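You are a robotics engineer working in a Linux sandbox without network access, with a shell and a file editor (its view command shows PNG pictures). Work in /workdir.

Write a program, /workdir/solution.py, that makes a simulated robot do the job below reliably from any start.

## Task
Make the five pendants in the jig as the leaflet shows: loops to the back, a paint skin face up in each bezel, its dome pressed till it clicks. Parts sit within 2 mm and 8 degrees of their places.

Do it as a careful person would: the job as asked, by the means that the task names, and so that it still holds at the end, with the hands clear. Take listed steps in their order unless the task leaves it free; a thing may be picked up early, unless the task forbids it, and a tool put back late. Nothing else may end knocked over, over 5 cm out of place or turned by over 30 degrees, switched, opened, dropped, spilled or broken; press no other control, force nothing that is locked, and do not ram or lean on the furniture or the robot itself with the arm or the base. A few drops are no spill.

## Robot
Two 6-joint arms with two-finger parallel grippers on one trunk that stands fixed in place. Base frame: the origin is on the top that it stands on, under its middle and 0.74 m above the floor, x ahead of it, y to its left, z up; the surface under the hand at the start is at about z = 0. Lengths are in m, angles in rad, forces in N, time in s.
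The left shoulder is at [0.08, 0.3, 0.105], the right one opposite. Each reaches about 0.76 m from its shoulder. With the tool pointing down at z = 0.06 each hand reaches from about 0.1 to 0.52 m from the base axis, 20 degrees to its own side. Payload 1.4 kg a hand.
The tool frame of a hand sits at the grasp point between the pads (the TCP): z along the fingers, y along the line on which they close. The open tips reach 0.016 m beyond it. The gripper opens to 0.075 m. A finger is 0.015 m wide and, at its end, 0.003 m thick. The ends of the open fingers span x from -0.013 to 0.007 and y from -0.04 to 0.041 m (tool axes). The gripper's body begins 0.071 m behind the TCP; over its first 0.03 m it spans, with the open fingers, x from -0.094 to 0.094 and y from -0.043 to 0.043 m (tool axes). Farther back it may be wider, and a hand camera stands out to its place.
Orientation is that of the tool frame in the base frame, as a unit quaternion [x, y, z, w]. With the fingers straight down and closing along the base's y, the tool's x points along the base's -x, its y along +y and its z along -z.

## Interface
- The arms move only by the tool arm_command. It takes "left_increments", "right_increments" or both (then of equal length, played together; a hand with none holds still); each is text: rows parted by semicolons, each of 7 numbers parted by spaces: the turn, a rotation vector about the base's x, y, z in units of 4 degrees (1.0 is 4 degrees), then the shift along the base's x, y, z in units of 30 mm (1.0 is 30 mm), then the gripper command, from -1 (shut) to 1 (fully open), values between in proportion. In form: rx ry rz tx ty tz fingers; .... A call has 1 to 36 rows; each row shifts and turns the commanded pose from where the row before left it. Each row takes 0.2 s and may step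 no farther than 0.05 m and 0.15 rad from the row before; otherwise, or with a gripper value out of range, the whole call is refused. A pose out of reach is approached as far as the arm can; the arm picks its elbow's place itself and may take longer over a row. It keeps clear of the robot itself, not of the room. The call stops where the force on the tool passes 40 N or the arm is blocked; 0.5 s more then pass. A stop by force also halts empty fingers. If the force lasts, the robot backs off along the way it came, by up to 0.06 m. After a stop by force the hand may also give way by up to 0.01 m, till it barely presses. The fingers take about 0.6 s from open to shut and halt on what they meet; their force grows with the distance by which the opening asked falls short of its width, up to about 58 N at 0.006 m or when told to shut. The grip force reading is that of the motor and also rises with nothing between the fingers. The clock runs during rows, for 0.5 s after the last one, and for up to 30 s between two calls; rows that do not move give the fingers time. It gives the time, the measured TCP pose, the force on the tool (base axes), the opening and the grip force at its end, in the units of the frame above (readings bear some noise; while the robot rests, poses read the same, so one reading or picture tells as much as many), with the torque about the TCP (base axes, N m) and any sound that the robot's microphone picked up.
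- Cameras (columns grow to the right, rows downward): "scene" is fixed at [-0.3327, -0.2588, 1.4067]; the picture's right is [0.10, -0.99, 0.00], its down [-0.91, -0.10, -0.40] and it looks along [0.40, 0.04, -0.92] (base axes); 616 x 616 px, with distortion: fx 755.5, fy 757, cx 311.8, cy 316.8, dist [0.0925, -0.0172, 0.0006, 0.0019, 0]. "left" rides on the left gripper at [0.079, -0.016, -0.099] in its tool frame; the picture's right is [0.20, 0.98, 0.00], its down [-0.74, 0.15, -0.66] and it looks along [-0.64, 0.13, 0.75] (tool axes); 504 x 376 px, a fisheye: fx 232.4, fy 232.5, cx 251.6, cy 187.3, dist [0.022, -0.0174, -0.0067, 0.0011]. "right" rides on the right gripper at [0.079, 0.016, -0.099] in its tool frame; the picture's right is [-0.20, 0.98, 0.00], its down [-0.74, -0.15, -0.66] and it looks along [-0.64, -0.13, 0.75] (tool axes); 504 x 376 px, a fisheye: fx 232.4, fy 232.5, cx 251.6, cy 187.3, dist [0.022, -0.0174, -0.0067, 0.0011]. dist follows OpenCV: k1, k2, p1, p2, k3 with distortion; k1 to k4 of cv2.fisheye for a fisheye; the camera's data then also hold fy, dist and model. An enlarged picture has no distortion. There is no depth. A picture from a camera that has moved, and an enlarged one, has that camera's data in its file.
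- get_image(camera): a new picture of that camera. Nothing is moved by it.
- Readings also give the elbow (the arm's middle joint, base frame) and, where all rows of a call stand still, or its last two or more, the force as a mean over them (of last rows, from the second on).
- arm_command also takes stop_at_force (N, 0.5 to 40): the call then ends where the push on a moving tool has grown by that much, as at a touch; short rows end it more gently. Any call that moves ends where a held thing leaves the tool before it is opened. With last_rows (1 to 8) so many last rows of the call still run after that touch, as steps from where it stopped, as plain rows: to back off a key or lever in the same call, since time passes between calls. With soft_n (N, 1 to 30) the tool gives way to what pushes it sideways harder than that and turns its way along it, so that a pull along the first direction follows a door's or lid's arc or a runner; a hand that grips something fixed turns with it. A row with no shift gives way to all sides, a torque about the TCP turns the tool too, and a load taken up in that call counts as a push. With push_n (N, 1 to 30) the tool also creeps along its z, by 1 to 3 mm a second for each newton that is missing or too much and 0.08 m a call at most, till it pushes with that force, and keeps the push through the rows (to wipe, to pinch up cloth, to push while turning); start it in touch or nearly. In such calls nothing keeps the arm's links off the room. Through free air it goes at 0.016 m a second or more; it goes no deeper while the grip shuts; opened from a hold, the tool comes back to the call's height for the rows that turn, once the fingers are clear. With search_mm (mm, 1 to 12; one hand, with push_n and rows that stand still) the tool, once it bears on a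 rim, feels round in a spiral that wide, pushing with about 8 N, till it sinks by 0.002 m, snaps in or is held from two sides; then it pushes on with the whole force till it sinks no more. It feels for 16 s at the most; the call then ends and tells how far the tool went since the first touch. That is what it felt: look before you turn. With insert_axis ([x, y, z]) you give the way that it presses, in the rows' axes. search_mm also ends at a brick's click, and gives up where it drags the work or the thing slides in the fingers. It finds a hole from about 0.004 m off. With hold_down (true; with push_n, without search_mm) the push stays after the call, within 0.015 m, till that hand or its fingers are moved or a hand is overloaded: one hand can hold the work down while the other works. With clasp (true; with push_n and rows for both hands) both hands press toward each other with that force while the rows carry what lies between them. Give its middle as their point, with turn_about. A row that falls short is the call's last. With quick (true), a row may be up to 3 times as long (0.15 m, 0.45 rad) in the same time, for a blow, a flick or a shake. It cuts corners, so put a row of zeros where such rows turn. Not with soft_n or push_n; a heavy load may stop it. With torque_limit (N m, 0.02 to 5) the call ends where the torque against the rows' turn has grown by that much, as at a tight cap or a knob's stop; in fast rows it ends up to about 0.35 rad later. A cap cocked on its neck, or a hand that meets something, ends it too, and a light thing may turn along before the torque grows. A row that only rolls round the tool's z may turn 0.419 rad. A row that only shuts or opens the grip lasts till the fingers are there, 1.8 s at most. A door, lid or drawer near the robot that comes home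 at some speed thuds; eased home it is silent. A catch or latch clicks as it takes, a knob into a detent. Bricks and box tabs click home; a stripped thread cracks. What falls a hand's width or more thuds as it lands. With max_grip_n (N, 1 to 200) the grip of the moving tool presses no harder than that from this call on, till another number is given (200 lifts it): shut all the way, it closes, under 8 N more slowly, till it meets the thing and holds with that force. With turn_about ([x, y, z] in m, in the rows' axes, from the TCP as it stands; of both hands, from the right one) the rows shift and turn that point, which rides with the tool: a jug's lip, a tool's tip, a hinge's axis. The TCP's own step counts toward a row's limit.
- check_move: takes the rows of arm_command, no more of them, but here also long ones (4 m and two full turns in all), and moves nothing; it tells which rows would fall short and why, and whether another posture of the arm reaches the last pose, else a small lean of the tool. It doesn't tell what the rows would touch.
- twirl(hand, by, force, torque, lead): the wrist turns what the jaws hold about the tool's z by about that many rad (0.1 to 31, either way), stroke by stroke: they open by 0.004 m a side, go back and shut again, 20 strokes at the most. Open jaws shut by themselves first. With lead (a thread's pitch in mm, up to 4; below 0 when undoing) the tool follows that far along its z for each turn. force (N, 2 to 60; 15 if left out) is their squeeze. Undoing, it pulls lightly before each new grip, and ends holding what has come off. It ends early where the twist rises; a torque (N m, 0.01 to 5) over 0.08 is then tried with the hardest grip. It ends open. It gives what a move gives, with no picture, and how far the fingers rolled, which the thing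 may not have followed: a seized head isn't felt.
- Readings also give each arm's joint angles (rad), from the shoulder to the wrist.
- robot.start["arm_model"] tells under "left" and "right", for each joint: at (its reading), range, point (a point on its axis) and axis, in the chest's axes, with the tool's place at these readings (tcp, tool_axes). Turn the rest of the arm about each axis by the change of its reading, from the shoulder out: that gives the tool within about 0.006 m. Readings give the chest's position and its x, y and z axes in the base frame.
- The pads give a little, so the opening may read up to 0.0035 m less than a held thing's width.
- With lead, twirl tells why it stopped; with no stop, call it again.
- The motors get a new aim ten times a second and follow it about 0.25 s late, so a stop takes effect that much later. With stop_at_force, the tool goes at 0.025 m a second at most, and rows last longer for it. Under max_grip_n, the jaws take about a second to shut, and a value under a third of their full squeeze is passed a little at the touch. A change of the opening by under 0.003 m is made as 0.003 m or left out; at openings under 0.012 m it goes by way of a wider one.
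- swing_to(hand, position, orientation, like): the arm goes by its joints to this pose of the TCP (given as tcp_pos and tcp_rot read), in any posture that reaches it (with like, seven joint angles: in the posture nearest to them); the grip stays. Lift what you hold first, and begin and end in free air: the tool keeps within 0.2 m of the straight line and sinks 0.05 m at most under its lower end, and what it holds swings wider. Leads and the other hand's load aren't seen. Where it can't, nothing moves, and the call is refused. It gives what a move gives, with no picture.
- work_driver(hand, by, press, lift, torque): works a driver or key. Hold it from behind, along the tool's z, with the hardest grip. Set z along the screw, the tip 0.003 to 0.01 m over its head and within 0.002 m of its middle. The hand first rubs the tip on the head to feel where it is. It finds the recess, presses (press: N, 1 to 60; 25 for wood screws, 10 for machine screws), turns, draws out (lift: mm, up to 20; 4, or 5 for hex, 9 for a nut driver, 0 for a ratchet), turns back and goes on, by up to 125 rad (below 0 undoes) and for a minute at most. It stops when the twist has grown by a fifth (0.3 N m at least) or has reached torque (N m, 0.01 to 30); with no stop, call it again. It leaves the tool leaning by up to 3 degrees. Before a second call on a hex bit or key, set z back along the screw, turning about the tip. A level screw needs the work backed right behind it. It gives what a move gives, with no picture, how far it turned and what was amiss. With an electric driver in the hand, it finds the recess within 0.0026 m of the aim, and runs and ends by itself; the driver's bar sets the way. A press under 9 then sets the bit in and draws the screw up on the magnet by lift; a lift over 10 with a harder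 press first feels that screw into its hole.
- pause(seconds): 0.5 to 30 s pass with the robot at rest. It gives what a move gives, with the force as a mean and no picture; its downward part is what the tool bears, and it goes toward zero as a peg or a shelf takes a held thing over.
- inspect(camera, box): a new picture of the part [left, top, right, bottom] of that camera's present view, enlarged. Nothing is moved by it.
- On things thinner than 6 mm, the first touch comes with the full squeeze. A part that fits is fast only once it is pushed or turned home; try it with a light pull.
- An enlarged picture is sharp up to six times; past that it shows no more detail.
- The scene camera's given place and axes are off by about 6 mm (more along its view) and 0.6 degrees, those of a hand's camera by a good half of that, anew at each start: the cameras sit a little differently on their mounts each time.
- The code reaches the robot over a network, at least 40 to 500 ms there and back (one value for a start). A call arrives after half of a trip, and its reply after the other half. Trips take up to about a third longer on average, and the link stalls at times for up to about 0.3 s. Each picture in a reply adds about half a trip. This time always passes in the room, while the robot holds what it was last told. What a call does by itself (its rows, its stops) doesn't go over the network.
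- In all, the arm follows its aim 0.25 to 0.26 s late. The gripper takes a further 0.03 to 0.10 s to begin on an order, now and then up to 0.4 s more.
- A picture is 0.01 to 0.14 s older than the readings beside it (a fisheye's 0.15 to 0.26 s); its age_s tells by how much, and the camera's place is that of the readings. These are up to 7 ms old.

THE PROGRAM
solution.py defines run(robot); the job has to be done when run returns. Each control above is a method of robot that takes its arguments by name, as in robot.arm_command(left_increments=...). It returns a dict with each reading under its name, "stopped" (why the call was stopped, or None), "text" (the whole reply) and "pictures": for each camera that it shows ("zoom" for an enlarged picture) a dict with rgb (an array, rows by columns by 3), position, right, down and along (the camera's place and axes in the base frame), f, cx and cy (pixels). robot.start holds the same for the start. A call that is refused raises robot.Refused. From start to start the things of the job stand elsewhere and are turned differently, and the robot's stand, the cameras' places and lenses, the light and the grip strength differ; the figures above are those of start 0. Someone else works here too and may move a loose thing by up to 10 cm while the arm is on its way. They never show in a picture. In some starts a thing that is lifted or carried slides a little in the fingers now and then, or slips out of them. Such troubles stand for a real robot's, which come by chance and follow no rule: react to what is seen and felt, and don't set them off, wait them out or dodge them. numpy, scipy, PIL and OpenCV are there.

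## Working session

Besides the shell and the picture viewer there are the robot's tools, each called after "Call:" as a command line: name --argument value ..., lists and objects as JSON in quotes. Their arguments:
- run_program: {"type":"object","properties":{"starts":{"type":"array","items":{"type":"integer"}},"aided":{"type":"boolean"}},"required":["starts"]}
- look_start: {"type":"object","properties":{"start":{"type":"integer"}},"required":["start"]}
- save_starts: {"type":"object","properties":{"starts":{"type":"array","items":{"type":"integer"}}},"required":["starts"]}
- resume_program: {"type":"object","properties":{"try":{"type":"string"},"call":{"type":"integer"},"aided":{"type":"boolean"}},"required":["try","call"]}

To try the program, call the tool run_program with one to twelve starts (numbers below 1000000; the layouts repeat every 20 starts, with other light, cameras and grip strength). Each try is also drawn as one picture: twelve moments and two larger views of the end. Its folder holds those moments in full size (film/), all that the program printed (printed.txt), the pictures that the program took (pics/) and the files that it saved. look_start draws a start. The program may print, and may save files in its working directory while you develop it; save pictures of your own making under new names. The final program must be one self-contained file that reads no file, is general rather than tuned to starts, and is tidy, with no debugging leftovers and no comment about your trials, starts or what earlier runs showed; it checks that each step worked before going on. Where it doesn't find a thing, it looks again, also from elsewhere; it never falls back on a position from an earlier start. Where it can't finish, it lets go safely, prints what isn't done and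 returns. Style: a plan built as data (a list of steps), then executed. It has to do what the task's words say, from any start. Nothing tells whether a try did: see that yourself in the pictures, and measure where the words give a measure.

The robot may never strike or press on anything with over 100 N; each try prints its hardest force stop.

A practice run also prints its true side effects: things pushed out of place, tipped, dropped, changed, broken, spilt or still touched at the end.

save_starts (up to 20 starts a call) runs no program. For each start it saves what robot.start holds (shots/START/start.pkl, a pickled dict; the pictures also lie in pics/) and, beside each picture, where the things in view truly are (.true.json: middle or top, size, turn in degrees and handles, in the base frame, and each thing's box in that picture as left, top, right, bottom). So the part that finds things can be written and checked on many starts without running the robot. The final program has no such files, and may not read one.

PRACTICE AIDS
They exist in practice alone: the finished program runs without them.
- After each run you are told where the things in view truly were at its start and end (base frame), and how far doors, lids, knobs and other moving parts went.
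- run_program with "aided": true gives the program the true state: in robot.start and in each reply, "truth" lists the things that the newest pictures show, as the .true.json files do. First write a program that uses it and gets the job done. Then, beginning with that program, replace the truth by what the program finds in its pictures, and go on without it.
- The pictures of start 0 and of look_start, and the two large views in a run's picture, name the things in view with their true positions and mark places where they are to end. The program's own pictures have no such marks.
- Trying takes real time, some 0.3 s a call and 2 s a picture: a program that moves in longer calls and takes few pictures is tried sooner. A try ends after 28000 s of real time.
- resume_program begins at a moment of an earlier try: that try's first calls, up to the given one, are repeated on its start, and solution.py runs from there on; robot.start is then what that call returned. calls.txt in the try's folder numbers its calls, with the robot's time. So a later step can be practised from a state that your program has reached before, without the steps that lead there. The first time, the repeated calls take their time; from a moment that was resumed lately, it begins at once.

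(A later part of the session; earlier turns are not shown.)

```bash
cd /workdir && sed -n 1380,1800p solution.py
```

```text
ROOM = 10 * MM      # between the hand and the robot itself, as a rule
NEAR = 75 * MM      # a fixture that lies so near the hand's work is measured afresh
LEANS = (0, -6, 8, -12, 16, -18, 24)


def leaning(degrees):
    """A lean of the hand about the line on which it closes; above zero its body goes away from the camera."""
    return twist([-degrees * DEG, 0, 0, 0, 0, 0])


def within(hand, goal, across, height):
    """Whether the hand is at a goal; the limits also hold for the rim of a part between its fingers."""
    miss = untwist(inv(goal) @ hand)
    shift = (hand - goal)[:3, 3]
    return (np.linalg.norm(shift[:2]) < across and abs(miss[2]) * 20 * MM < across
            and abs(shift[2]) < height and np.linalg.norm(miss[:2]) * 20 * MM < height)


class Scout(Bench):
    """Moves the arms, one at a time, and finds things."""

    def __init__(self, robot):
        super().__init__(robot)
        self.away = set(self.arms)      # the arms that are not parked
        self.reach = {}
        self.failed_searches = Counter()

    def park(self, arm):
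        if arm in self.away:
            arm.open_to(FULL_OPENING)
            arm.travel(arm.station(0, 0.22, 0.12))
            self.away.remove(arm)

    def make_room(self, arm):
        for other in self.arms:
            if other is not arm:
                self.park(other)

    def use(self, arm):
        """Gets an arm ready for work: the other one is parked, and its camera knows the fingertips."""
        self.make_room(arm)
        self.away.add(arm)
        for bearing, radius, z in ((0, 0.22, 0.12), (0, 0.3, 0.09), (40, 0.3, 0.09), (20, 0.2, 0.07),
                                   (55, 0.2, 0.07), (-20, 0.28, 0.12), (60, 0.3, 0.14)):
            if not arm.knows_tips:
                arm.open_to(FULL_OPENING)
                arm.travel(arm.station(arm.inward * bearing * DEG, radius, z))
                arm.find_tips()
        if not arm.knows_tips:
            raise Trouble(f"the {arm.side} camera cannot make out its fingertips")

    def reaches(self, arm, hand, room=ROOM):
        """Whether an arm can work at a pose, with this much room to spare."""
        key = arm, room, (hand.round(4) + 0).tobytes()
        if key not in self.reach:
            self.reach[key] = arm.spans(hand) and self.has_room(arm, hand, room)
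        return self.reach[key]

    def has_room(self, arm, hand, room):
        """Near its foot, the mast or the other arm, the robot is asked whether the hand is clear of it."""
        across = arm.inward * hand[1, 3] > 0.05
        if arm.radius(hand) > arm.least_radius(hand) + 15 * MM and np.linalg.norm(hand[:2, 3]) > 0.2 and not across:
            return True
        self.make_room(arm)
        tighter = pose(*(room * unit(arm.foot - hand[:2, 3]) * (-1 if across else 1)), -3 * MM) @ hand
        return arm.clear([raised(hand, HOVER + arm.RISE)]
                         + [tighter @ pose(yaw=side * room / 0.12) for side in (1, -1)])

    def stance(self, place, turns):
        """An arm that can work at a pose with one of these turns, and the hand's pose against it."""
        self.reach.clear()
        arms = sorted(self.arms, key=lambda arm: arm not in self.away)
        for lean, arm, turn in product(LEANS[:4], arms, turns):
            hand = pose(yaw=turn * DEG) @ leaning(lean)
            if self.reaches(arm, place @ hand):
                self.use(arm)
                return arm, hand
        raise Trouble("no arm reaches the spot")

    def get_bearings(self, arm, fixture):
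        """Measures the hand against a fixture; if it is not to be seen, both are reckoned afresh for the next try."""
        if not self.register(arm, fixture):
            arm.unlearn()
            self.find_again(fixture)
            raise Trouble(f"the {arm.side} hand cannot make out the {fixture.name}")

    def find_again(self, fixture):
        """Looks with the scene camera for a fixture that may have been moved."""
        if not self.held():
            self.make_room(None)
        self.notice_fixture(self.scene_view(fixture.place, 0.28), fixture, fixture.place, 0.12)

    def steer(self, arm, goal, look, across, height, easing=0.15):
        """Lowers the hand onto goal() and looks, again and again, till it is truly there or keeps being held up."""
        held_up = 0
        for attempt in range(9):
            arm.lower(goal())
            held_up += sum((arm.hand - goal())[2, 3] > height * MM for height in (1.5, 5))
            look()
            slack = 1 + easing * max(attempt - 2, 0)
            if within(arm.hand, goal(), slack * across, slack * height):
                return
            if held_up > 3:
                break
        arm.failed.append(goal())
        arm.lag = np.zeros(6)
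        raise Trouble(f"the {arm.side} hand does not settle where it should")

    def lookouts(self):
        """Moves the hands from one high view to the next; gives each arm as it arrives."""
        for bearing, radius in ((0, 0.22), (50, 0.22), (-50, 0.24), (25, 0.3), (-80, 0.26), (60, 0.33)):
            for arm in self.arms[::-1]:
                goal = arm.station(arm.inward * bearing * DEG, radius, 0.12)
                work_there = any(fixture.place is not None and apart(fixture.place, goal) < 0.3
                                 for fixture in self.fixtures)
                if bearing >= 0 or work_there:
                    self.make_room(arm)
                    self.away.add(arm)
                    arm.travel(goal)
                    yield arm

    def survey(self):
        """Finds the jig, the boards and the parts; the hands look where the scene camera cannot."""
        def unseen():
            return [fixture for fixture in self.fixtures if fixture.place is None]

        def notice(picture, x, y):
            for fixture in unseen():
                self.notice_fixture(picture, fixture, pose(x, y, 0, -np.pi / 2), 0.2)

        self.make_room(None)
        lookouts = self.lookouts()
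        while unseen():
            for y in (-0.42, -0.14, 0.14, 0.42):
                if unseen():
                    notice(self.scene_view(pose(0.23, y), 0.33), 0.23, y)
            if unseen():
                arm = next(lookouts, None)
                if arm is None:
                    raise Trouble(f"the {unseen()[0].name} is nowhere to be seen")
                notice(arm.view(ring(levelled(arm.hand, 0), 0.3)), *arm.hand[:2, 3])
        for board in self.boards:
            self.notice_parts(self.scene_view(board.place, 0.17), board.place, 0.13, [POST_TOP], on_posts=True)
        for spot in 2 * self.half_boards():
            if len(self.known()) < len(self.parts):
                self.look_over(spot)

    def half_boards(self):
        """The middles of the boards' halves, those with the most bare posts first."""
        bare = Counter((board, np.sign(post[0, 3])) for board, post in self.bare_posts())
        halves = sorted(product(self.boards, (-1, 1)), key=lambda half: -bare[half])
        return [board.place @ pose(70 * MM * side) for board, side in halves]

    def hover_over(self, spot):
        """Brings the nearer hand to a high view of a spot; gives its arm."""
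        arm = min(self.arms, key=lambda arm: arm.radius(spot) + 0.05 * (arm not in self.away))
        self.use(arm)
        arm.open_to(FULL_OPENING)
        bearing, radius = np.clip(arm.bearing(spot), -1.4, 1.4), np.clip(arm.radius(spot) + 0.03, 0.2, 0.35)
        arm.travel(arm.station(bearing, radius, 0.1))
        fixture = self.nearest_fixture(spot)
        if fixture.distance(spot) < NEAR and not self.register(arm, fixture):
            self.notice_fixture(arm.view(ring(levelled(spot, 0), 0.3)), fixture, fixture.place, 0.12)
            self.register(arm, fixture)
        return arm

    def look_over(self, spot, stray=None):
        """Looks round a spot for the missing parts, and harder for one that has strayed."""
        arm = self.hover_over(spot)
        picture = arm.view(ring(levelled(spot, 0), 0.13))
        self.notice_parts(picture, spot, 0.1, [POST_TOP, BOARD_TOP / 2], on_posts=stray is None)
        if stray and stray.missing and stray.left_at is not None:
            self.notice_stray(arm, stray, spot)

    def lay_flat(self, spot, stray):
        """Looks round a spot for a fallen part that leans on the jig or stands on its edge, and lays it flat."""
        picture = self.hover_over(spot).view(ring(levelled(spot, 0), 0.13))
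        self.mask_others(picture, stray)
        if (side := self.find_leaning(picture, stray, spot)) is not None:
            self.look_over(self.draw_off(side, stray), stray)
        elif (place := self.find_standing(picture, stray, spot)) is not None:
            self.look_over(self.topple(place, stray), stray)

    def draw_off(self, side, part):
        """Draws a leaning part away from the jig's side and lets it sink; gives about where it lies."""
        def goal(away, height):
            return self.jig.place @ side @ pose(away * MM, 0, height * MM) @ hand @ pose(y=-2.5 * MM)

        arm, hand = self.stance(self.jig.place @ side @ pose(11 * MM, 0, 8 * MM), (-90, 90))
        opening = part.width(np.pi / 2) + (32 if part.kind == "bezel" else 22) * MM
        arm.open_to(opening)
        for height in (44, 8):
            self.steer(arm, partial(goal, 11, height), partial(self.register, arm, self.jig), 2.5 * MM, 2.5 * MM)
        arm.grip()
        arm.glide(goal(16, 16))
        arm.glide(goal(39, 16))
        arm.grip(opening)
        arm.rise(HOVER + 10 * MM)
        return goal(35, 0)

    def topple(self, place, part):
        """Pushes a standing part over to its freer side; gives about where it lies."""
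        obstacles, height = self.obstacles(part)[:, :2], self.floor(place) + 0.75 * part.width(0)
        start, end = sorted((pose(*apply(place, [side * 25 * MM, 0, 0])[:2], height, -np.pi / 2) for side in (-1, 1)),
                            key=lambda at: np.linalg.norm(obstacles - at[:2, 3], axis=1).min())
        arm, hand = self.stance(start, (0, 30, -30, 60, -60))
        arm.grip()
        arm.lower(raised(start @ hand, 12 * MM))
        arm.lower(start @ hand)
        arm.glide(end @ hand)
        arm.rise(HOVER)
        return end

    def look_from_scene(self, spot):
        self.find_again(self.nearest_fixture(spot))
        self.notice_parts(self.scene_view(spot, 0.16), spot, 0.11, [BOARD_TOP])

    def search(self, part):
        """Looks for a missing part, where it is likely and then all over; it yields at each sighting."""
        likely = self.half_boards()
        if part.left_at is not None:
            likely = [pose(y=y * MM) @ part.left_at for y in (0, 50, -50)]
        elif part.on is not None:
            likely.sort(key=lambda spot: apart(spot, part.place))
        ys = [fixture.place[1, 3] for fixture in self.fixtures]
        all_over = [pose(x, y) for x in (0.13, 0.3) for y in np.arange(min(ys) - 0.15, max(ys) + 0.24, 0.16)]
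        all_over.sort(key=lambda spot: apart(spot, likely[0]) if likely else 0)
        by_hand, on_edge = (partial(look, stray=part) for look in (self.look_over, self.lay_flat))
        if self.failed_searches[part] < 2:
            for look, spots in ((by_hand, likely), (on_edge, likely * part.fell), (self.look_from_scene, all_over),
                                (by_hand, all_over), (on_edge, all_over * part.fell)):
                for spot in spots:
                    look(spot)
                    if not part.missing:
                        yield
        self.failed_searches[part] += 1
        self.misleading.clear()
        raise Trouble(f"the {part.name} is nowhere to be seen")


# ------------------------------------------------------------------ handling the parts

# For each kind, in metres.  tips, highest: how far above its underside the fingertips take it, as a rule
# and at the most.  higher: how much more if it is upside down.  barrier: how far above its seat the fence
# or rim round it ends.  drop: how far above its seat it is let go at the least.  across: how well it has
# to be centred for that.
Handling = namedtuple("Handling", "tips highest higher barrier drop across")
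HANDLING = {"bezel": Handling(4.5 * MM, 7.0 * MM, 1.5 * MM, FENCE_HEIGHT, 1.7 * MM, 0.7 * MM),
            "skin": Handling(0.6 * MM, 1.7 * MM, 0.0, RIM - FLOOR, 1.5 * MM, 0.9 * MM),
            "dome": Handling(4.0 * MM, 5.5 * MM, 3.0 * MM, RIM - FLOOR - HEIGHTS["skin"], 4.5 * MM, 0.9 * MM)}

# turn and lean: of the hand against the part.  spare: between an open finger and the part.
# hand: its pose in the part's frame.  cost: how awkward the grip is.
Grip = namedtuple("Grip", "turn lean spare hand cost")
STEEP = 30      # the lean at which a part is taken to be turned over
SPARES = (7 * MM, 3.5 * MM)
SAG = 1.5 * MM      # how far the hand sinks while its fingers shut
NEAT, AWKWARD, BLOCKED = 1.7, 4.2, 8.0      # costs; only a neat grip will do for seating a part

# How a part is carried.  spin is its turn against where it is to rest: on a post of a board or,
# where post is None, in its seat.  A part that is upside down goes to one of the jig's LEDGES instead.
Carry = namedtuple("Carry", "arm grip spin fixture post")
LEDGES = [pose(x * MM, 67 * MM, 6 * MM) for x in (-82, 82)]       # just above its back edge, beside the nests


def tip_corners(hand, opening):
    return apply(hand, [(x * opening / 2, y * TIP_HALF_WIDTH, 0) for x in (-1, 1) for y in (-1, 1)])


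class Worker(Scout):
    """Carries out the steps."""

    def __init__(self, robot):
        super().__init__(robot)
        self.carry = None

    # Choosing how to carry

    def grip_on(self, part, place, obstacles, turn, lean, spare):
        """A grip on a part, raised as far as it may be to keep the fingers off what stands round it."""
        handling, width = HANDLING[part.kind], part.width(turn)
        hand = pose(z=handling.tips + handling.higher * part.flipped, yaw=turn) @ leaning(lean)
        x, y, z = apply(inv(place @ hand), obstacles).T
        above = np.maximum(z, 0)
        in_the_way = ((np.abs(x) > width / 2 - 2 * MM) & (np.abs(x) < width / 2 + spare + 5 * MM + 0.2 * above)
                      & (y > -7.5 * MM - max(np.tan(lean * DEG), 0) * above) & (y < 7.5 * MM + 0.87 * above))
        lift = max([0, *(z[in_the_way] + SAG + 0.5 * MM)]
                   + [self.floor(pose(*corner)) - corner[2] - 1.0 * MM
                      for corner in tip_corners(place @ hand, width + 2 * spare)])
        excess = max(handling.tips + lift - handling.highest, 0)
        skew = 0 if part.shape is ROUND else round(abs(wrap(turn, np.pi / 2)), 3)
        cost = (abs(lean) * (lean != STEEP) / (8 if part.kind == "skin" else 10) + 2 * (spare < SPARES[0])
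                + (2 + skew / 2 if skew else 0) + lift / (5 * MM) + (BLOCKED + 2 * excess / MM if excess else 0))
        return Grip(turn, lean, spare, raised(hand, lift - excess), cost)

    def grips(self, part, place, leans=LEANS):
        turns = np.arange(0, 360, 15) * DEG
        if part.kind == "bezel":        # the fingers keep off the loop
            turns = turns[np.abs(np.cos(turns)) > 0.7]
        obstacles = self.obstacles(part)
        obstacles = obstacles[np.linalg.norm(obstacles - place[:3, 3], axis=1) < 60 * MM]
        return [self.grip_on(part, place, obstacles, *style) for style in product(turns, leans, SPARES)]

    def way(self, part, start, end, grips, most=NEAT, room=ROOM):
        """The best arm, grip of at most this cost and spin that take a part between two poses, or None."""
        arms = [arm for arm in self.arms if max(arm.radius(start), arm.radius(end)) < arm.LONGEST]
        ends = {spin: end @ pose(yaw=spin) for spin in np.arange(0, 2 * np.pi - DEG, part.period or 15 * DEG)}
        options = []
        for arm, grip in product(arms, [grip for grip in grips if grip.cost <= most]):
            cost = (grip.cost + arm.strain(start @ grip.hand) + 0.3 * (arm not in self.away)
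                    + 0.3 * abs(np.sin(grip.turn)) * (part.kind == "bezel"))
            options += [(cost + arm.strain(ends[spin] @ grip.hand), arm, grip, spin) for spin in ends]
        for _, arm, grip, spin in sorted(options, key=lambda option: option[0]):
            if all(self.reaches(arm, place @ grip.hand, room) for place in (start, ends[spin])):
                return arm, grip, spin
        return None

    def onward(self, part, start):
        """How to carry a part from a pose to its seat or, if it is upside down, to a ledge; or None."""
        if not part.flipped:
            way = self.way(part, start, self.seat(part), self.grips(part, start))
            return way and Carry(*way, self.jig, None)
        # The gripper's body hangs low on the side that it leans to; it has to miss the parts and the leaflet.
        # The part has to hang down by its longer way, and a loop has to swing up between the fingers.
        grips = [grip for grip in self.grips(part, start, [STEEP]) if grip.cost <= NEAT
                 and self.level(start) == POST_TOP and (part.kind != "bezel" or np.cos(grip.turn) > 0.85)
                 and part.width(grip.turn) < part.width(grip.turn + np.pi / 2) + 1 * MM
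                 and self.clear_of_leaflet(start @ grip.hand @ pose(0, 0.094, 0.1))]
        options = [(arm, grip, ledge, [start @ grip.hand, self.jig.place @ ledge @ leaning(-STEEP)])
                   for arm, grip, ledge in product(self.arms, grips, LEDGES)]
        for arm, grip, ledge, hands in sorted(options, key=lambda option: sum(map(option[0].strain, option[3]))):
            if all(self.reaches(arm, hand) for hand in hands):
                return Carry(arm, grip, 0.0, self.jig, ledge)
        return None

    def choose(self, part):
        """How to carry a part: straight onward if that can be done, else to an empty post, or None."""
        self.reach.clear()
        if carry := self.onward(part, part.place):
            return carry
        grips = self.grips(part, part.place)
        empty = sorted(self.bare_posts(), key=lambda spot: apart(spot[0].place @ spot[1], self.seat(part)))
        demands = ((0, ROOM), (NEAT, ROOM), (AWKWARD, ROOM), (BLOCKED, ROOM / 3), (np.inf, ROOM / 3))
        for demand, turn, (board, post) in product(demands, (0, 75, -75) if part.period else (0,), empty):
            post = post @ pose(yaw=turn * DEG - np.pi / 2 - yaw_of(board.place))
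            way = self.way(part, part.place, board.place @ post, grips, *demand)
            if way and self.onward(part, board.place @ post):
                return Carry(*way, board, post)
        return None

    # Picking

    def sight(self, arm, part, sigma, radius, levels=()):
        """Measures a part that lies under the hand; where it does not show, that pose is not tried again."""
        if part.on is self.bezel(part):
            self.look_at_nest(arm, part)
            return True
        picture = arm.view(part.solid(radius / MM + 3))
        if part.kind == "dome" and part.on is self.jig:
            self.mask_others(picture, part)
        seen = self.locate(picture, part, sigma, radius, levels)
        if not seen:
            arm.failed.append(arm.hand)
        elif part.place[2, 3] < 0:      # nothing lies below the table, so the hand is higher than it reads
            arm.lift -= part.place[2, 3]
            part.set(raised(part.place, -part.place[2, 3]))
        return seen

    def approach(self, part, attempt):
        """Brings the open hand over a part and measures it afresh; tells whether it is there."""
        arm, grip = self.carry[:2]
        self.use(arm)
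        arm.open_to(part.width(grip.turn) + 2 * SPARES[0])
        goal = part.place @ grip.hand
        arm.lower(raised(goal, max(HOVER, arm.SAFE_HEIGHT - goal[2, 3])))
        fixture = self.nearest_fixture(part.place)
        if self.level(part.place) != POST_TOP:      # it may lie between two of them
            for other in self.fixtures:
                if other is not fixture and other.distance(part.place) < NEAR / 2:
                    self.register(arm, other)
        if fixture.distance(part.place) == 0 and attempt % 2 == 0:
            self.get_bearings(arm, fixture)
        elif fixture.distance(part.place) < NEAR:
            self.register(arm, fixture)
        if not self.sight(arm, part, (1, 10, 10, 1.5), 24 * MM, LEVELS):
            self.doubt(part)
        return not part.missing

    def suits(self, part, most):
        """Fits the chosen grip to the part as it was last measured; tells whether it still serves."""
        arm, chosen = self.carry[:2]
        grip = self.grip_on(part, part.place, self.obstacles(part), *chosen[:3])
        self.carry = self.carry._replace(grip=grip)
        goal = part.place @ grip.hand
        return (grip.cost <= most and abs(yaw_of(inv(arm.hand) @ goal)) < 20 * DEG
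                and self.reaches(arm, goal, ROOM / 5))

    def pick(self, part, attempt):
        def look():
            if not self.sight(arm, part, (0.4, 3, 3, 1.5), 5 * MM):
                raise Trouble(f"the {part.name} is not where it was")

        arm, grip = self.carry[:2]
        arm.open_to(part.width(grip.turn) + 2 * grip.spare)
        above = max(other.solid()[:, 2].max() for other in [part, *self.contents(part)]) + 4 * MM
        above -= (part.place @ grip.hand)[2, 3]
        self.steer(arm, lambda: raised(part.place @ grip.hand, above), look, grip.spare / 2, 3 * MM)
        self.steer(arm, lambda: part.place @ grip.hand, look, 1.2 * MM, 0.9 * MM, 0.15 * (1 + attempt))
        arm.grip()
        if arm.opening > part.width(grip.turn) + 2 * MM:
            self.let_go(arm)
            self.doubt(part)
            raise Trouble(f"the fingers meet something wider than the {part.name}")
        part.set(part.place, arm)
        part.local[0, 3] = 0
        part.done.clear()
        arm.rise(HOVER + 5 * MM)
        self.check_grip(arm, part)
        turn = 20 * DEG if grip.cost <= NEAT else 50 * DEG
        if not self.locate(arm.view(part.solid(8)), part, (1.5, 3, 0.8, 1.5), 4 * MM, turn=turn):
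            raise Trouble(f"the {part.name} cannot be made out in the hand")
```

```bash
cd /workdir && sed -n 1800,2183p solution.py
```

```text
            raise Trouble(f"the {part.name} cannot be made out in the hand")

    def freer_spot(self, part):
        """A near pose with more room for the fingers to which a part can slide on its underside, or None."""
        def cost(place):
            return min((grip.cost for grip in self.grips(part, place, [0]) if grip.turn in turns), default=np.inf)

        turns = {grip.turn for grip in self.grips(part, part.place, LEANS[:5])
                 if grip.spare == SPARES[0] and any(arm.spans(part.place @ grip.hand) for arm in self.arms)}
        obstacles = apply(inv(part.place), self.obstacles(part))
        obstacles = obstacles[obstacles[:, 2] > 2 * MM, :2] / MM
        best, least = None, min(cost(part.place), BLOCKED + 2)
        for way in np.arange(12) * np.pi / 6:
            costs = [BLOCKED]
            for length in range(6, 49, 6):
                shift = length * np.array([np.cos(way), np.sin(way)])
                end = part.place @ pose(*shift * MM)
                gaps = np.linalg.norm(np.maximum(np.abs(obstacles - shift) - part.shape.core, 0), axis=1)
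                if gaps.min() < part.shape.radius + part.growth - 3 or (end - part.place)[2, 3] < -2 * MM:
                    break
                costs.append(cost(end))
                total = costs[-1] + min(costs[-2], BLOCKED) / 4 + length / 12     # it may stop short
                if total < least:
                    best, least = end, total
        return best

    def slide(self, part, end):
        """Slides a part toward a pose, with the shut fingertips pressed lightly on its top."""
        def over(height):
            top = FLOOR if part.kind == "bezel" and not part.flipped else HEIGHTS[part.kind]
            return pose(*apply(part.place, [0, 0, top]) + [0, 0, height * MM], -np.pi / 2)

        def look(radius=5 * MM):
            self.sight(arm, part, (1, 4, 4, 1.5), radius)

        shift = (end - part.place)[:3, 3]
        arm, hand = self.stance(over(0), (0, 30, -30, 60, -60))
        arm.grip()
        arm.lower(over(30) @ hand)
        self.register(arm, self.nearest_fixture(part.place))
        look(10 * MM)
        self.steer(arm, lambda: over(12) @ hand, look, 2 * MM, 2 * MM)
        arm.glide(over(-3) @ hand)
        arm.drag(shift[:2])
        arm.rise(HOVER + 10 * MM)
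        self.release(part, pose(*shift) @ part.place)

    def works_free(self, part):
        """Draws a part off the jig's side or slides it to where the fingers have room; tells whether it could."""
        if tilt_of(part.place) > 20 * DEG and 0 < self.jig.distance(part.place) < 20 * MM:
            side = min(JIG_SIDES, key=lambda side: apart(self.jig.place @ side, part.place))
            self.release(part, self.draw_off(side, part))
            self.lose(part)
            return True
        end = None if self.level(part.place) == POST_TOP else self.freer_spot(part)
        if end is not None:
            self.slide(part, end)
        return end is not None

    def fetch(self, part, attempt):
        """Finds a part and picks it up in a grip that suits where it goes next, or else works it free."""
        search, costs = self.search(part), [NEAT, AWKWARD, BLOCKED, np.inf]
        bearable = (BLOCKED, NEAT, np.inf)[attempt % 3]
        while costs:
            if part.missing:
                next(search)
            self.carry, flipped = self.choose(part), part.flipped
            if self.carry is None:
                if self.level(part.place) == POST_TOP:
                    break
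                self.doubt(part)
            elif self.carry.grip.cost > bearable and costs[0] > min(bearable, AWKWARD) and self.works_free(part):
                return
            elif self.approach(part, attempt) and self.suits(part, costs.pop(0)) and part.flipped == flipped:
                part.fell = part.fell and part.kind == "dome"       # only its click tells how a dome lies
                return self.pick(part, attempt)
        raise Trouble(f"no grip suits the {part.name}")

    def check_grip(self, arm, part):
        if not arm.holds():
            raise Trouble(f"the {part.name} has slipped out of the hand")

    def follow(self, picture, part):
        """Measures a held part again if it has slid in the fingers; a dome is too faint for that."""
        if part.kind == "dome":
            return
        unmoved = fit(picture, part.model, part.place, spread(0.1, 0.1, 0.1, 0.05), 0.4 * MM).support > FAIR
        if not unmoved and not self.locate(picture, part, (2, 3, 1, 2), 6 * MM):
            raise Trouble(f"the {part.name} cannot be made out in the hand")

    # Placing

    def look_at_nest(self, arm, part):
        """Measures the hand against the nest and against the bezel in it; gives the picture."""
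        picture = self.view_nest(arm, part)
        bezel, bare = self.bezel(part), picture.hidden.copy()
        if part is not bezel:
            self.mask(picture, [other for other in self.known(bezel) if other.kind != "dome"])
            found = fit(picture, bezel.model, levelled(bezel.place, JIG_TOP), spread(0.2, 1, 0.5, 0.1), 2 * MM)
            if found.support < FAINT:
                raise Trouble(f"the {bezel.name} cannot be made out in its nest")
            bezel.set(found.pose)
            picture.hidden = bare
        return picture

    def put(self, part, attempt):
        """Carries the held part to its seat or post and lets go of it there."""
        arm, _, spin, fixture, post = self.carry
        handling = HANDLING[part.kind]
        barrier, least = (handling.barrier, handling.drop) if post is None else (0, 1.7 * MM)

        def rest():
            return (self.seat(part) if post is None else fixture.place @ post) @ pose(yaw=spin)

        def goal(height=None):
            if height is None:
                height = max(least, barrier + 1.3 * MM - tip_corners(inv(part.local), arm.opening)[:, 2].min())
            return raised(rest(), height) @ inv(part.local)

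        def look(widely=False):
            self.check_grip(arm, part)
            if widely or post is not None:
                self.follow(arm.view(part.solid(8)), part)
                self.get_bearings(arm, fixture)
            else:
                self.follow(self.look_at_nest(arm, part), part)
            if tilt_of(goal()) > 35 * DEG or arm.margin(goal()) < 0.03:
                raise Trouble(f"the {part.name} sits too far askew in the hand")

        arm.lower(goal(barrier + 20 * MM))
        look(widely=True)
        self.steer(arm, lambda: goal(barrier + 6 * MM), look, 1.5 * MM, 2.5 * MM)
        self.steer(arm, goal, look, handling.across if post is None else 1.5 * MM, (2.3 if attempt else 1.4) * MM)
        self.release(part, rest())
        self.let_go(arm)

    def let_go(self, arm):
        arm.grip(arm.opening + 12 * MM)
        arm.rise(HOVER)

    def set_aside(self, part, lean=0, height=None):
        """Lays the held part down on a free spot of the table, or lets go of it at this height over one."""
        self.reach.clear()
        arm = part.on
        spots = [arm.station(bearing * DEG, radius, 0) for bearing in range(-85, 86, 5)
                 for radius in (0.2, 0.23, 0.26, 0.29, 0.32, 0.35)]
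        free = [spot for spot in spots
                if spot[0, 3] < self.jig.place[0, 3] + 0.03 and np.linalg.norm(spot[:2, 3]) > 0.2
                and all(apart(other.place, spot) > 70 * MM for other in self.known(part))]
        free.sort(key=lambda spot: 0.01 * apart(spot, self.jig.place)
                  - min(self.nearest_fixture(spot).distance(spot), 55 * MM))
        height = height or 1 * MM - min(apply(part.local, hull(part.shape, part.growth, 0, 0))[:, 2].min(), 0)
        goals = (raised(spot, height) @ leaning(lean) for spot in free)
        goal = next((goal for goal in goals if self.reaches(arm, goal)), None)
        if goal is None:
            raise Trouble(f"there is no room to lay down the {part.name}")
        arm.travel(raised(goal, arm.CARRY_HEIGHT))
        arm.lower(raised(goal, 9 * MM))
        arm.lower(goal)
        self.release(part, levelled(part.place, 0))
        self.let_go(arm)

    def turn_over(self, part):
        """Drags the lightly held part over the jig's back edge, where it pivots in the fingers, and lays it down."""
        arm, grip, _, jig, ledge = self.carry
        hang = part.width(grip.turn + np.pi / 2) / 2

        def behind(distance, above=0):
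            return jig.place @ ledge @ pose(0, distance * MM, above * MM + max(hang - 20 * MM, 0)) @ leaning(-STEEP)

        def look():
            self.check_grip(arm, part)
            self.get_bearings(arm, jig)

        arm.lower(behind(30, 20))
        look()
        self.steer(arm, lambda: behind(30), look, 3 * MM, 1.5 * MM)
        arm.play([arm.aim] * 2, max_grip_n=2.5)
        for waypoint in ((16, 0), (11, 0), (6, 0), (2, 1), (-2, 1), (-6, 2), (-10, 3), (-12, 3)):
            arm.glide(behind(*waypoint))
        arm.rise(2 * HOVER)
        self.check_grip(arm, part)
        self.set_aside(part, -STEEP, hang + 2 * MM)
        self.lose(part)
        part.flipped = False

    # Checking and mending

    def visit(self, part):
        """Brings an open hand over a part's nest; gives its arm."""
        place = levelled(self.seat(self.bezel(part))) @ pose(z=RIM)
        arm, hand = self.stance(place, (0, 30, -30))
        arm.open_to(55 * MM)
        arm.lower(raised(place @ hand, HOVER))
        self.get_bearings(arm, self.jig)
        return arm

    def is_seated(self, arm, part, slack=1.0):
        """Looks whether a part lies in its seat, and notes where it is."""
        picture = self.look_at_nest(arm, part)
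        bezel, seat = self.bezel(part), self.seat(part)
        if (part.kind == "skin" and self.lies_flat(picture, part)
                or part.kind == "dome" and self.is_glazed(picture, part)):
            part.set(seat, bezel)
            part.missing = False
            return True
        part.set(levelled(part.place, seat[2, 3]), self.jig)
        if part.kind == "dome":
            self.mask_others(picture, part)
        sigma = (0.5, 3, 2, 0.3) if part is bezel else (3, 3, 2, 2)
        part.missing = not self.locate(picture, part, sigma, 20 * MM, [JIG_TOP + RIM])
        miss = inv(seat) @ part.place
        if (part is not bezel or part.missing or part.flipped or np.linalg.norm(miss[:2, 3]) > slack * 1.2 * MM
                or abs(yaw_of(miss)) > slack * 4 * DEG or tilt_of(miss) > 4 * DEG or miss[2, 3] > 1.8 * MM):
            return False
        part.set(levelled(part.place, JIG_TOP))
        return True

    def tuck(self, part, turns):
        """Closes the fingers on a part just above its bezel's rim, so that an edge resting there slips in."""
        def rim():
            return levelled(self.bezel(part).place, JIG_TOP + RIM + SAG + 2.5 * MM)

        arm, hand = self.stance(rim(), turns)
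        width = part.width(yaw_of(hand))
        arm.open_to(width + 22 * MM)
        arm.lower(raised(rim() @ hand, HOVER))
        self.register(arm, self.jig)
        for height, across, up in ((14 * MM, 3 * MM, 3 * MM), (0, 0.7 * MM, 0.6 * MM)):
            self.steer(arm, lambda: raised(rim() @ hand, height), lambda: self.look_at_nest(arm, part), across, up)
        arm.grip(width + 0.5 * MM)
        self.let_go(arm)
        return arm

    def settles(self, arm, part, slack):
        """Whether a part that was let go at its nest is seated, if need be after tucking it in."""
        if self.is_seated(arm, part, slack):
            return True
        for turns in ((0,), (90, -90)):
            astray = part.kind != "dome" if part.missing else apart(part.place, self.seat(part)) > 8 * MM
            if part.kind == "bezel" or part.flipped or astray:
                break
            if self.is_seated(self.tuck(part, turns), part, slack):
                return True
        return False

    def back_off(self):
        """Takes the hands straight up out of the work; tells whether a part has slipped out."""
        for arm in self.away:
            arm.withdraw()
        part = self.held()
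        if part is None or part.on.holds():
            return False
        self.release(part, part.place)
        self.lose(part)
        return True

    def clear_away(self):
        """Puts down what is still held and parks the hands."""
        for _ in range(3):
            try:
                if self.held():
                    self.set_aside(self.held())
                return self.make_room(None)
            except (Trouble, self.robot.Refused) as trouble:
                print(f"To clear the hands away: {trouble}.")
                self.back_off()

    # The steps

    def seat_part(self, part, attempt):
        """Brings a part into its seat, by way of a post if need be."""
        slack = min(1 + 0.15 * attempt, 1.6)
        for _ in range(6):
            if part is not self.held():
                lies_near = part.on is not None and apart(part.place, self.seat(part)) < 30 * MM
                if lies_near and not part.flipped and self.settles(self.visit(part), part, slack):
                    return
                self.fetch(part, attempt)
            if part is not self.held():
                continue
            if part.flipped and self.carry.fixture is self.jig:
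                self.turn_over(part)
                continue
            self.put(part, attempt)
            if self.carry.post is None and self.settles(self.carry.arm, part, slack):
                return
            if self.carry.post is None:
                break
        raise Trouble(f"the {part.name} did not come to rest in its seat")

    def press(self, dome, attempt):
        """Presses a dome with the shut fingertips till it clicks."""
        def top():
            return levelled(self.seat(dome)) @ pose(z=HEIGHTS["dome"] + 7 * MM)

        if attempt > 1:
            self.tuck(dome, (0,) if attempt % 2 else (90, -90))
        arm, hand = self.stance(top(), (0, 30, -30))
        arm.grip()
        arm.lower(raised(top() @ hand, 12 * MM))
        if attempt:
            self.register(arm, self.jig)
        self.look_at_nest(arm, dome)
        self.steer(arm, lambda: top() @ hand, lambda: self.look_at_nest(arm, dome), 1.2 * MM, 2.5 * MM)
        heard = arm.push_down(36 if attempt else 28)
        arm.rise(HOVER)
        if not re.search("snap|click", heard):
            dome.done.clear()
            dome.flipped = dome.fell
            raise Trouble(f"the {dome.name} did not click")

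    def check(self, bezel, attempt):
        """Looks whether a finished pendant still sits well in its nest."""
        if not self.is_seated(self.visit(bezel), bezel, min(1.2 + 0.15 * attempt, 1.7)):
            bezel.done.clear()
            raise Trouble(f"the {bezel.name} has shifted in its nest")


# ------------------------------------------------------------------ the plan

Step = namedtuple("Step", "stage action part")
ACTIONS = {"seat": Worker.seat_part, "press": Worker.press, "check": Worker.check}
STAGES = (("bezel", ["seat"]), ("skin", ["seat"]), ("dome", ["seat", "press"]), ("bezel", ["check"]))
PASSES, ROUNDS, TRIES = 2, 3, 3
SLIPS = 2       # so many in a step do not count as failed tries


def make_plan(worker):
    """The leaflet's steps.  Within a stage the parts nearest to the jig go first, which frees their posts."""
    def distance(part):
        return np.inf if part.missing else apart(part.place, worker.jig.place)

    return [Step(stage, action, part)
            for stage, (kind, actions) in enumerate(STAGES)
            for part in sorted((part for part in worker.parts if part.kind == kind), key=distance)
            for action in actions]


def undone(plan):
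    return [step for step in plan if step.action not in step.part.done]


def next_step(plan, failures, held):
    """Of the earliest stage, the step for the part in the hand or else the one whose turn it is."""
    first = {}
    for step in undone(plan):
        first.setdefault(step.part.pendant, step)
    ready = [step for step in first.values() if failures[step] < ROUNDS * TRIES]
    return min(ready, key=lambda step: (step.stage, step.part is not held, failures[step] // TRIES), default=None)


def execute(worker, plan):
    """Works through the plan.  After a round of failed tries, a step starts afresh from its bezel."""
    failures, slips = Counter(), Counter()
    while step := next_step(plan, failures, worker.held()):
        try:
            if worker.held() and (worker.held() is not step.part or failures[step] % TRIES == 0):
                worker.set_aside(worker.held())
            ACTIONS[step.action](worker, step.part, failures[step])
            step.part.done.add(step.action)
        except (Trouble, worker.robot.Refused) as trouble:
            print(f"To {step.action} the {step.part.name}: {trouble}.")
            if worker.back_off() and slips[step] < SLIPS:
                slips[step] += 1
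                continue
            failures[step] += 1
            if failures[step] % TRIES == 0:
                worker.bezel(step.part).done.clear()


def run(robot):
    worker = Worker(robot)
    try:
        worker.survey()
    except (Trouble, robot.Refused) as trouble:
        print(f"No pendant is made: {trouble}.")
        return
    plan = make_plan(worker)
    for _ in range(PASSES):
        execute(worker, plan)
    worker.clear_away()
    for step in undone(plan):
        print(f"Not done: {step.action} the {step.part.name}.")
```

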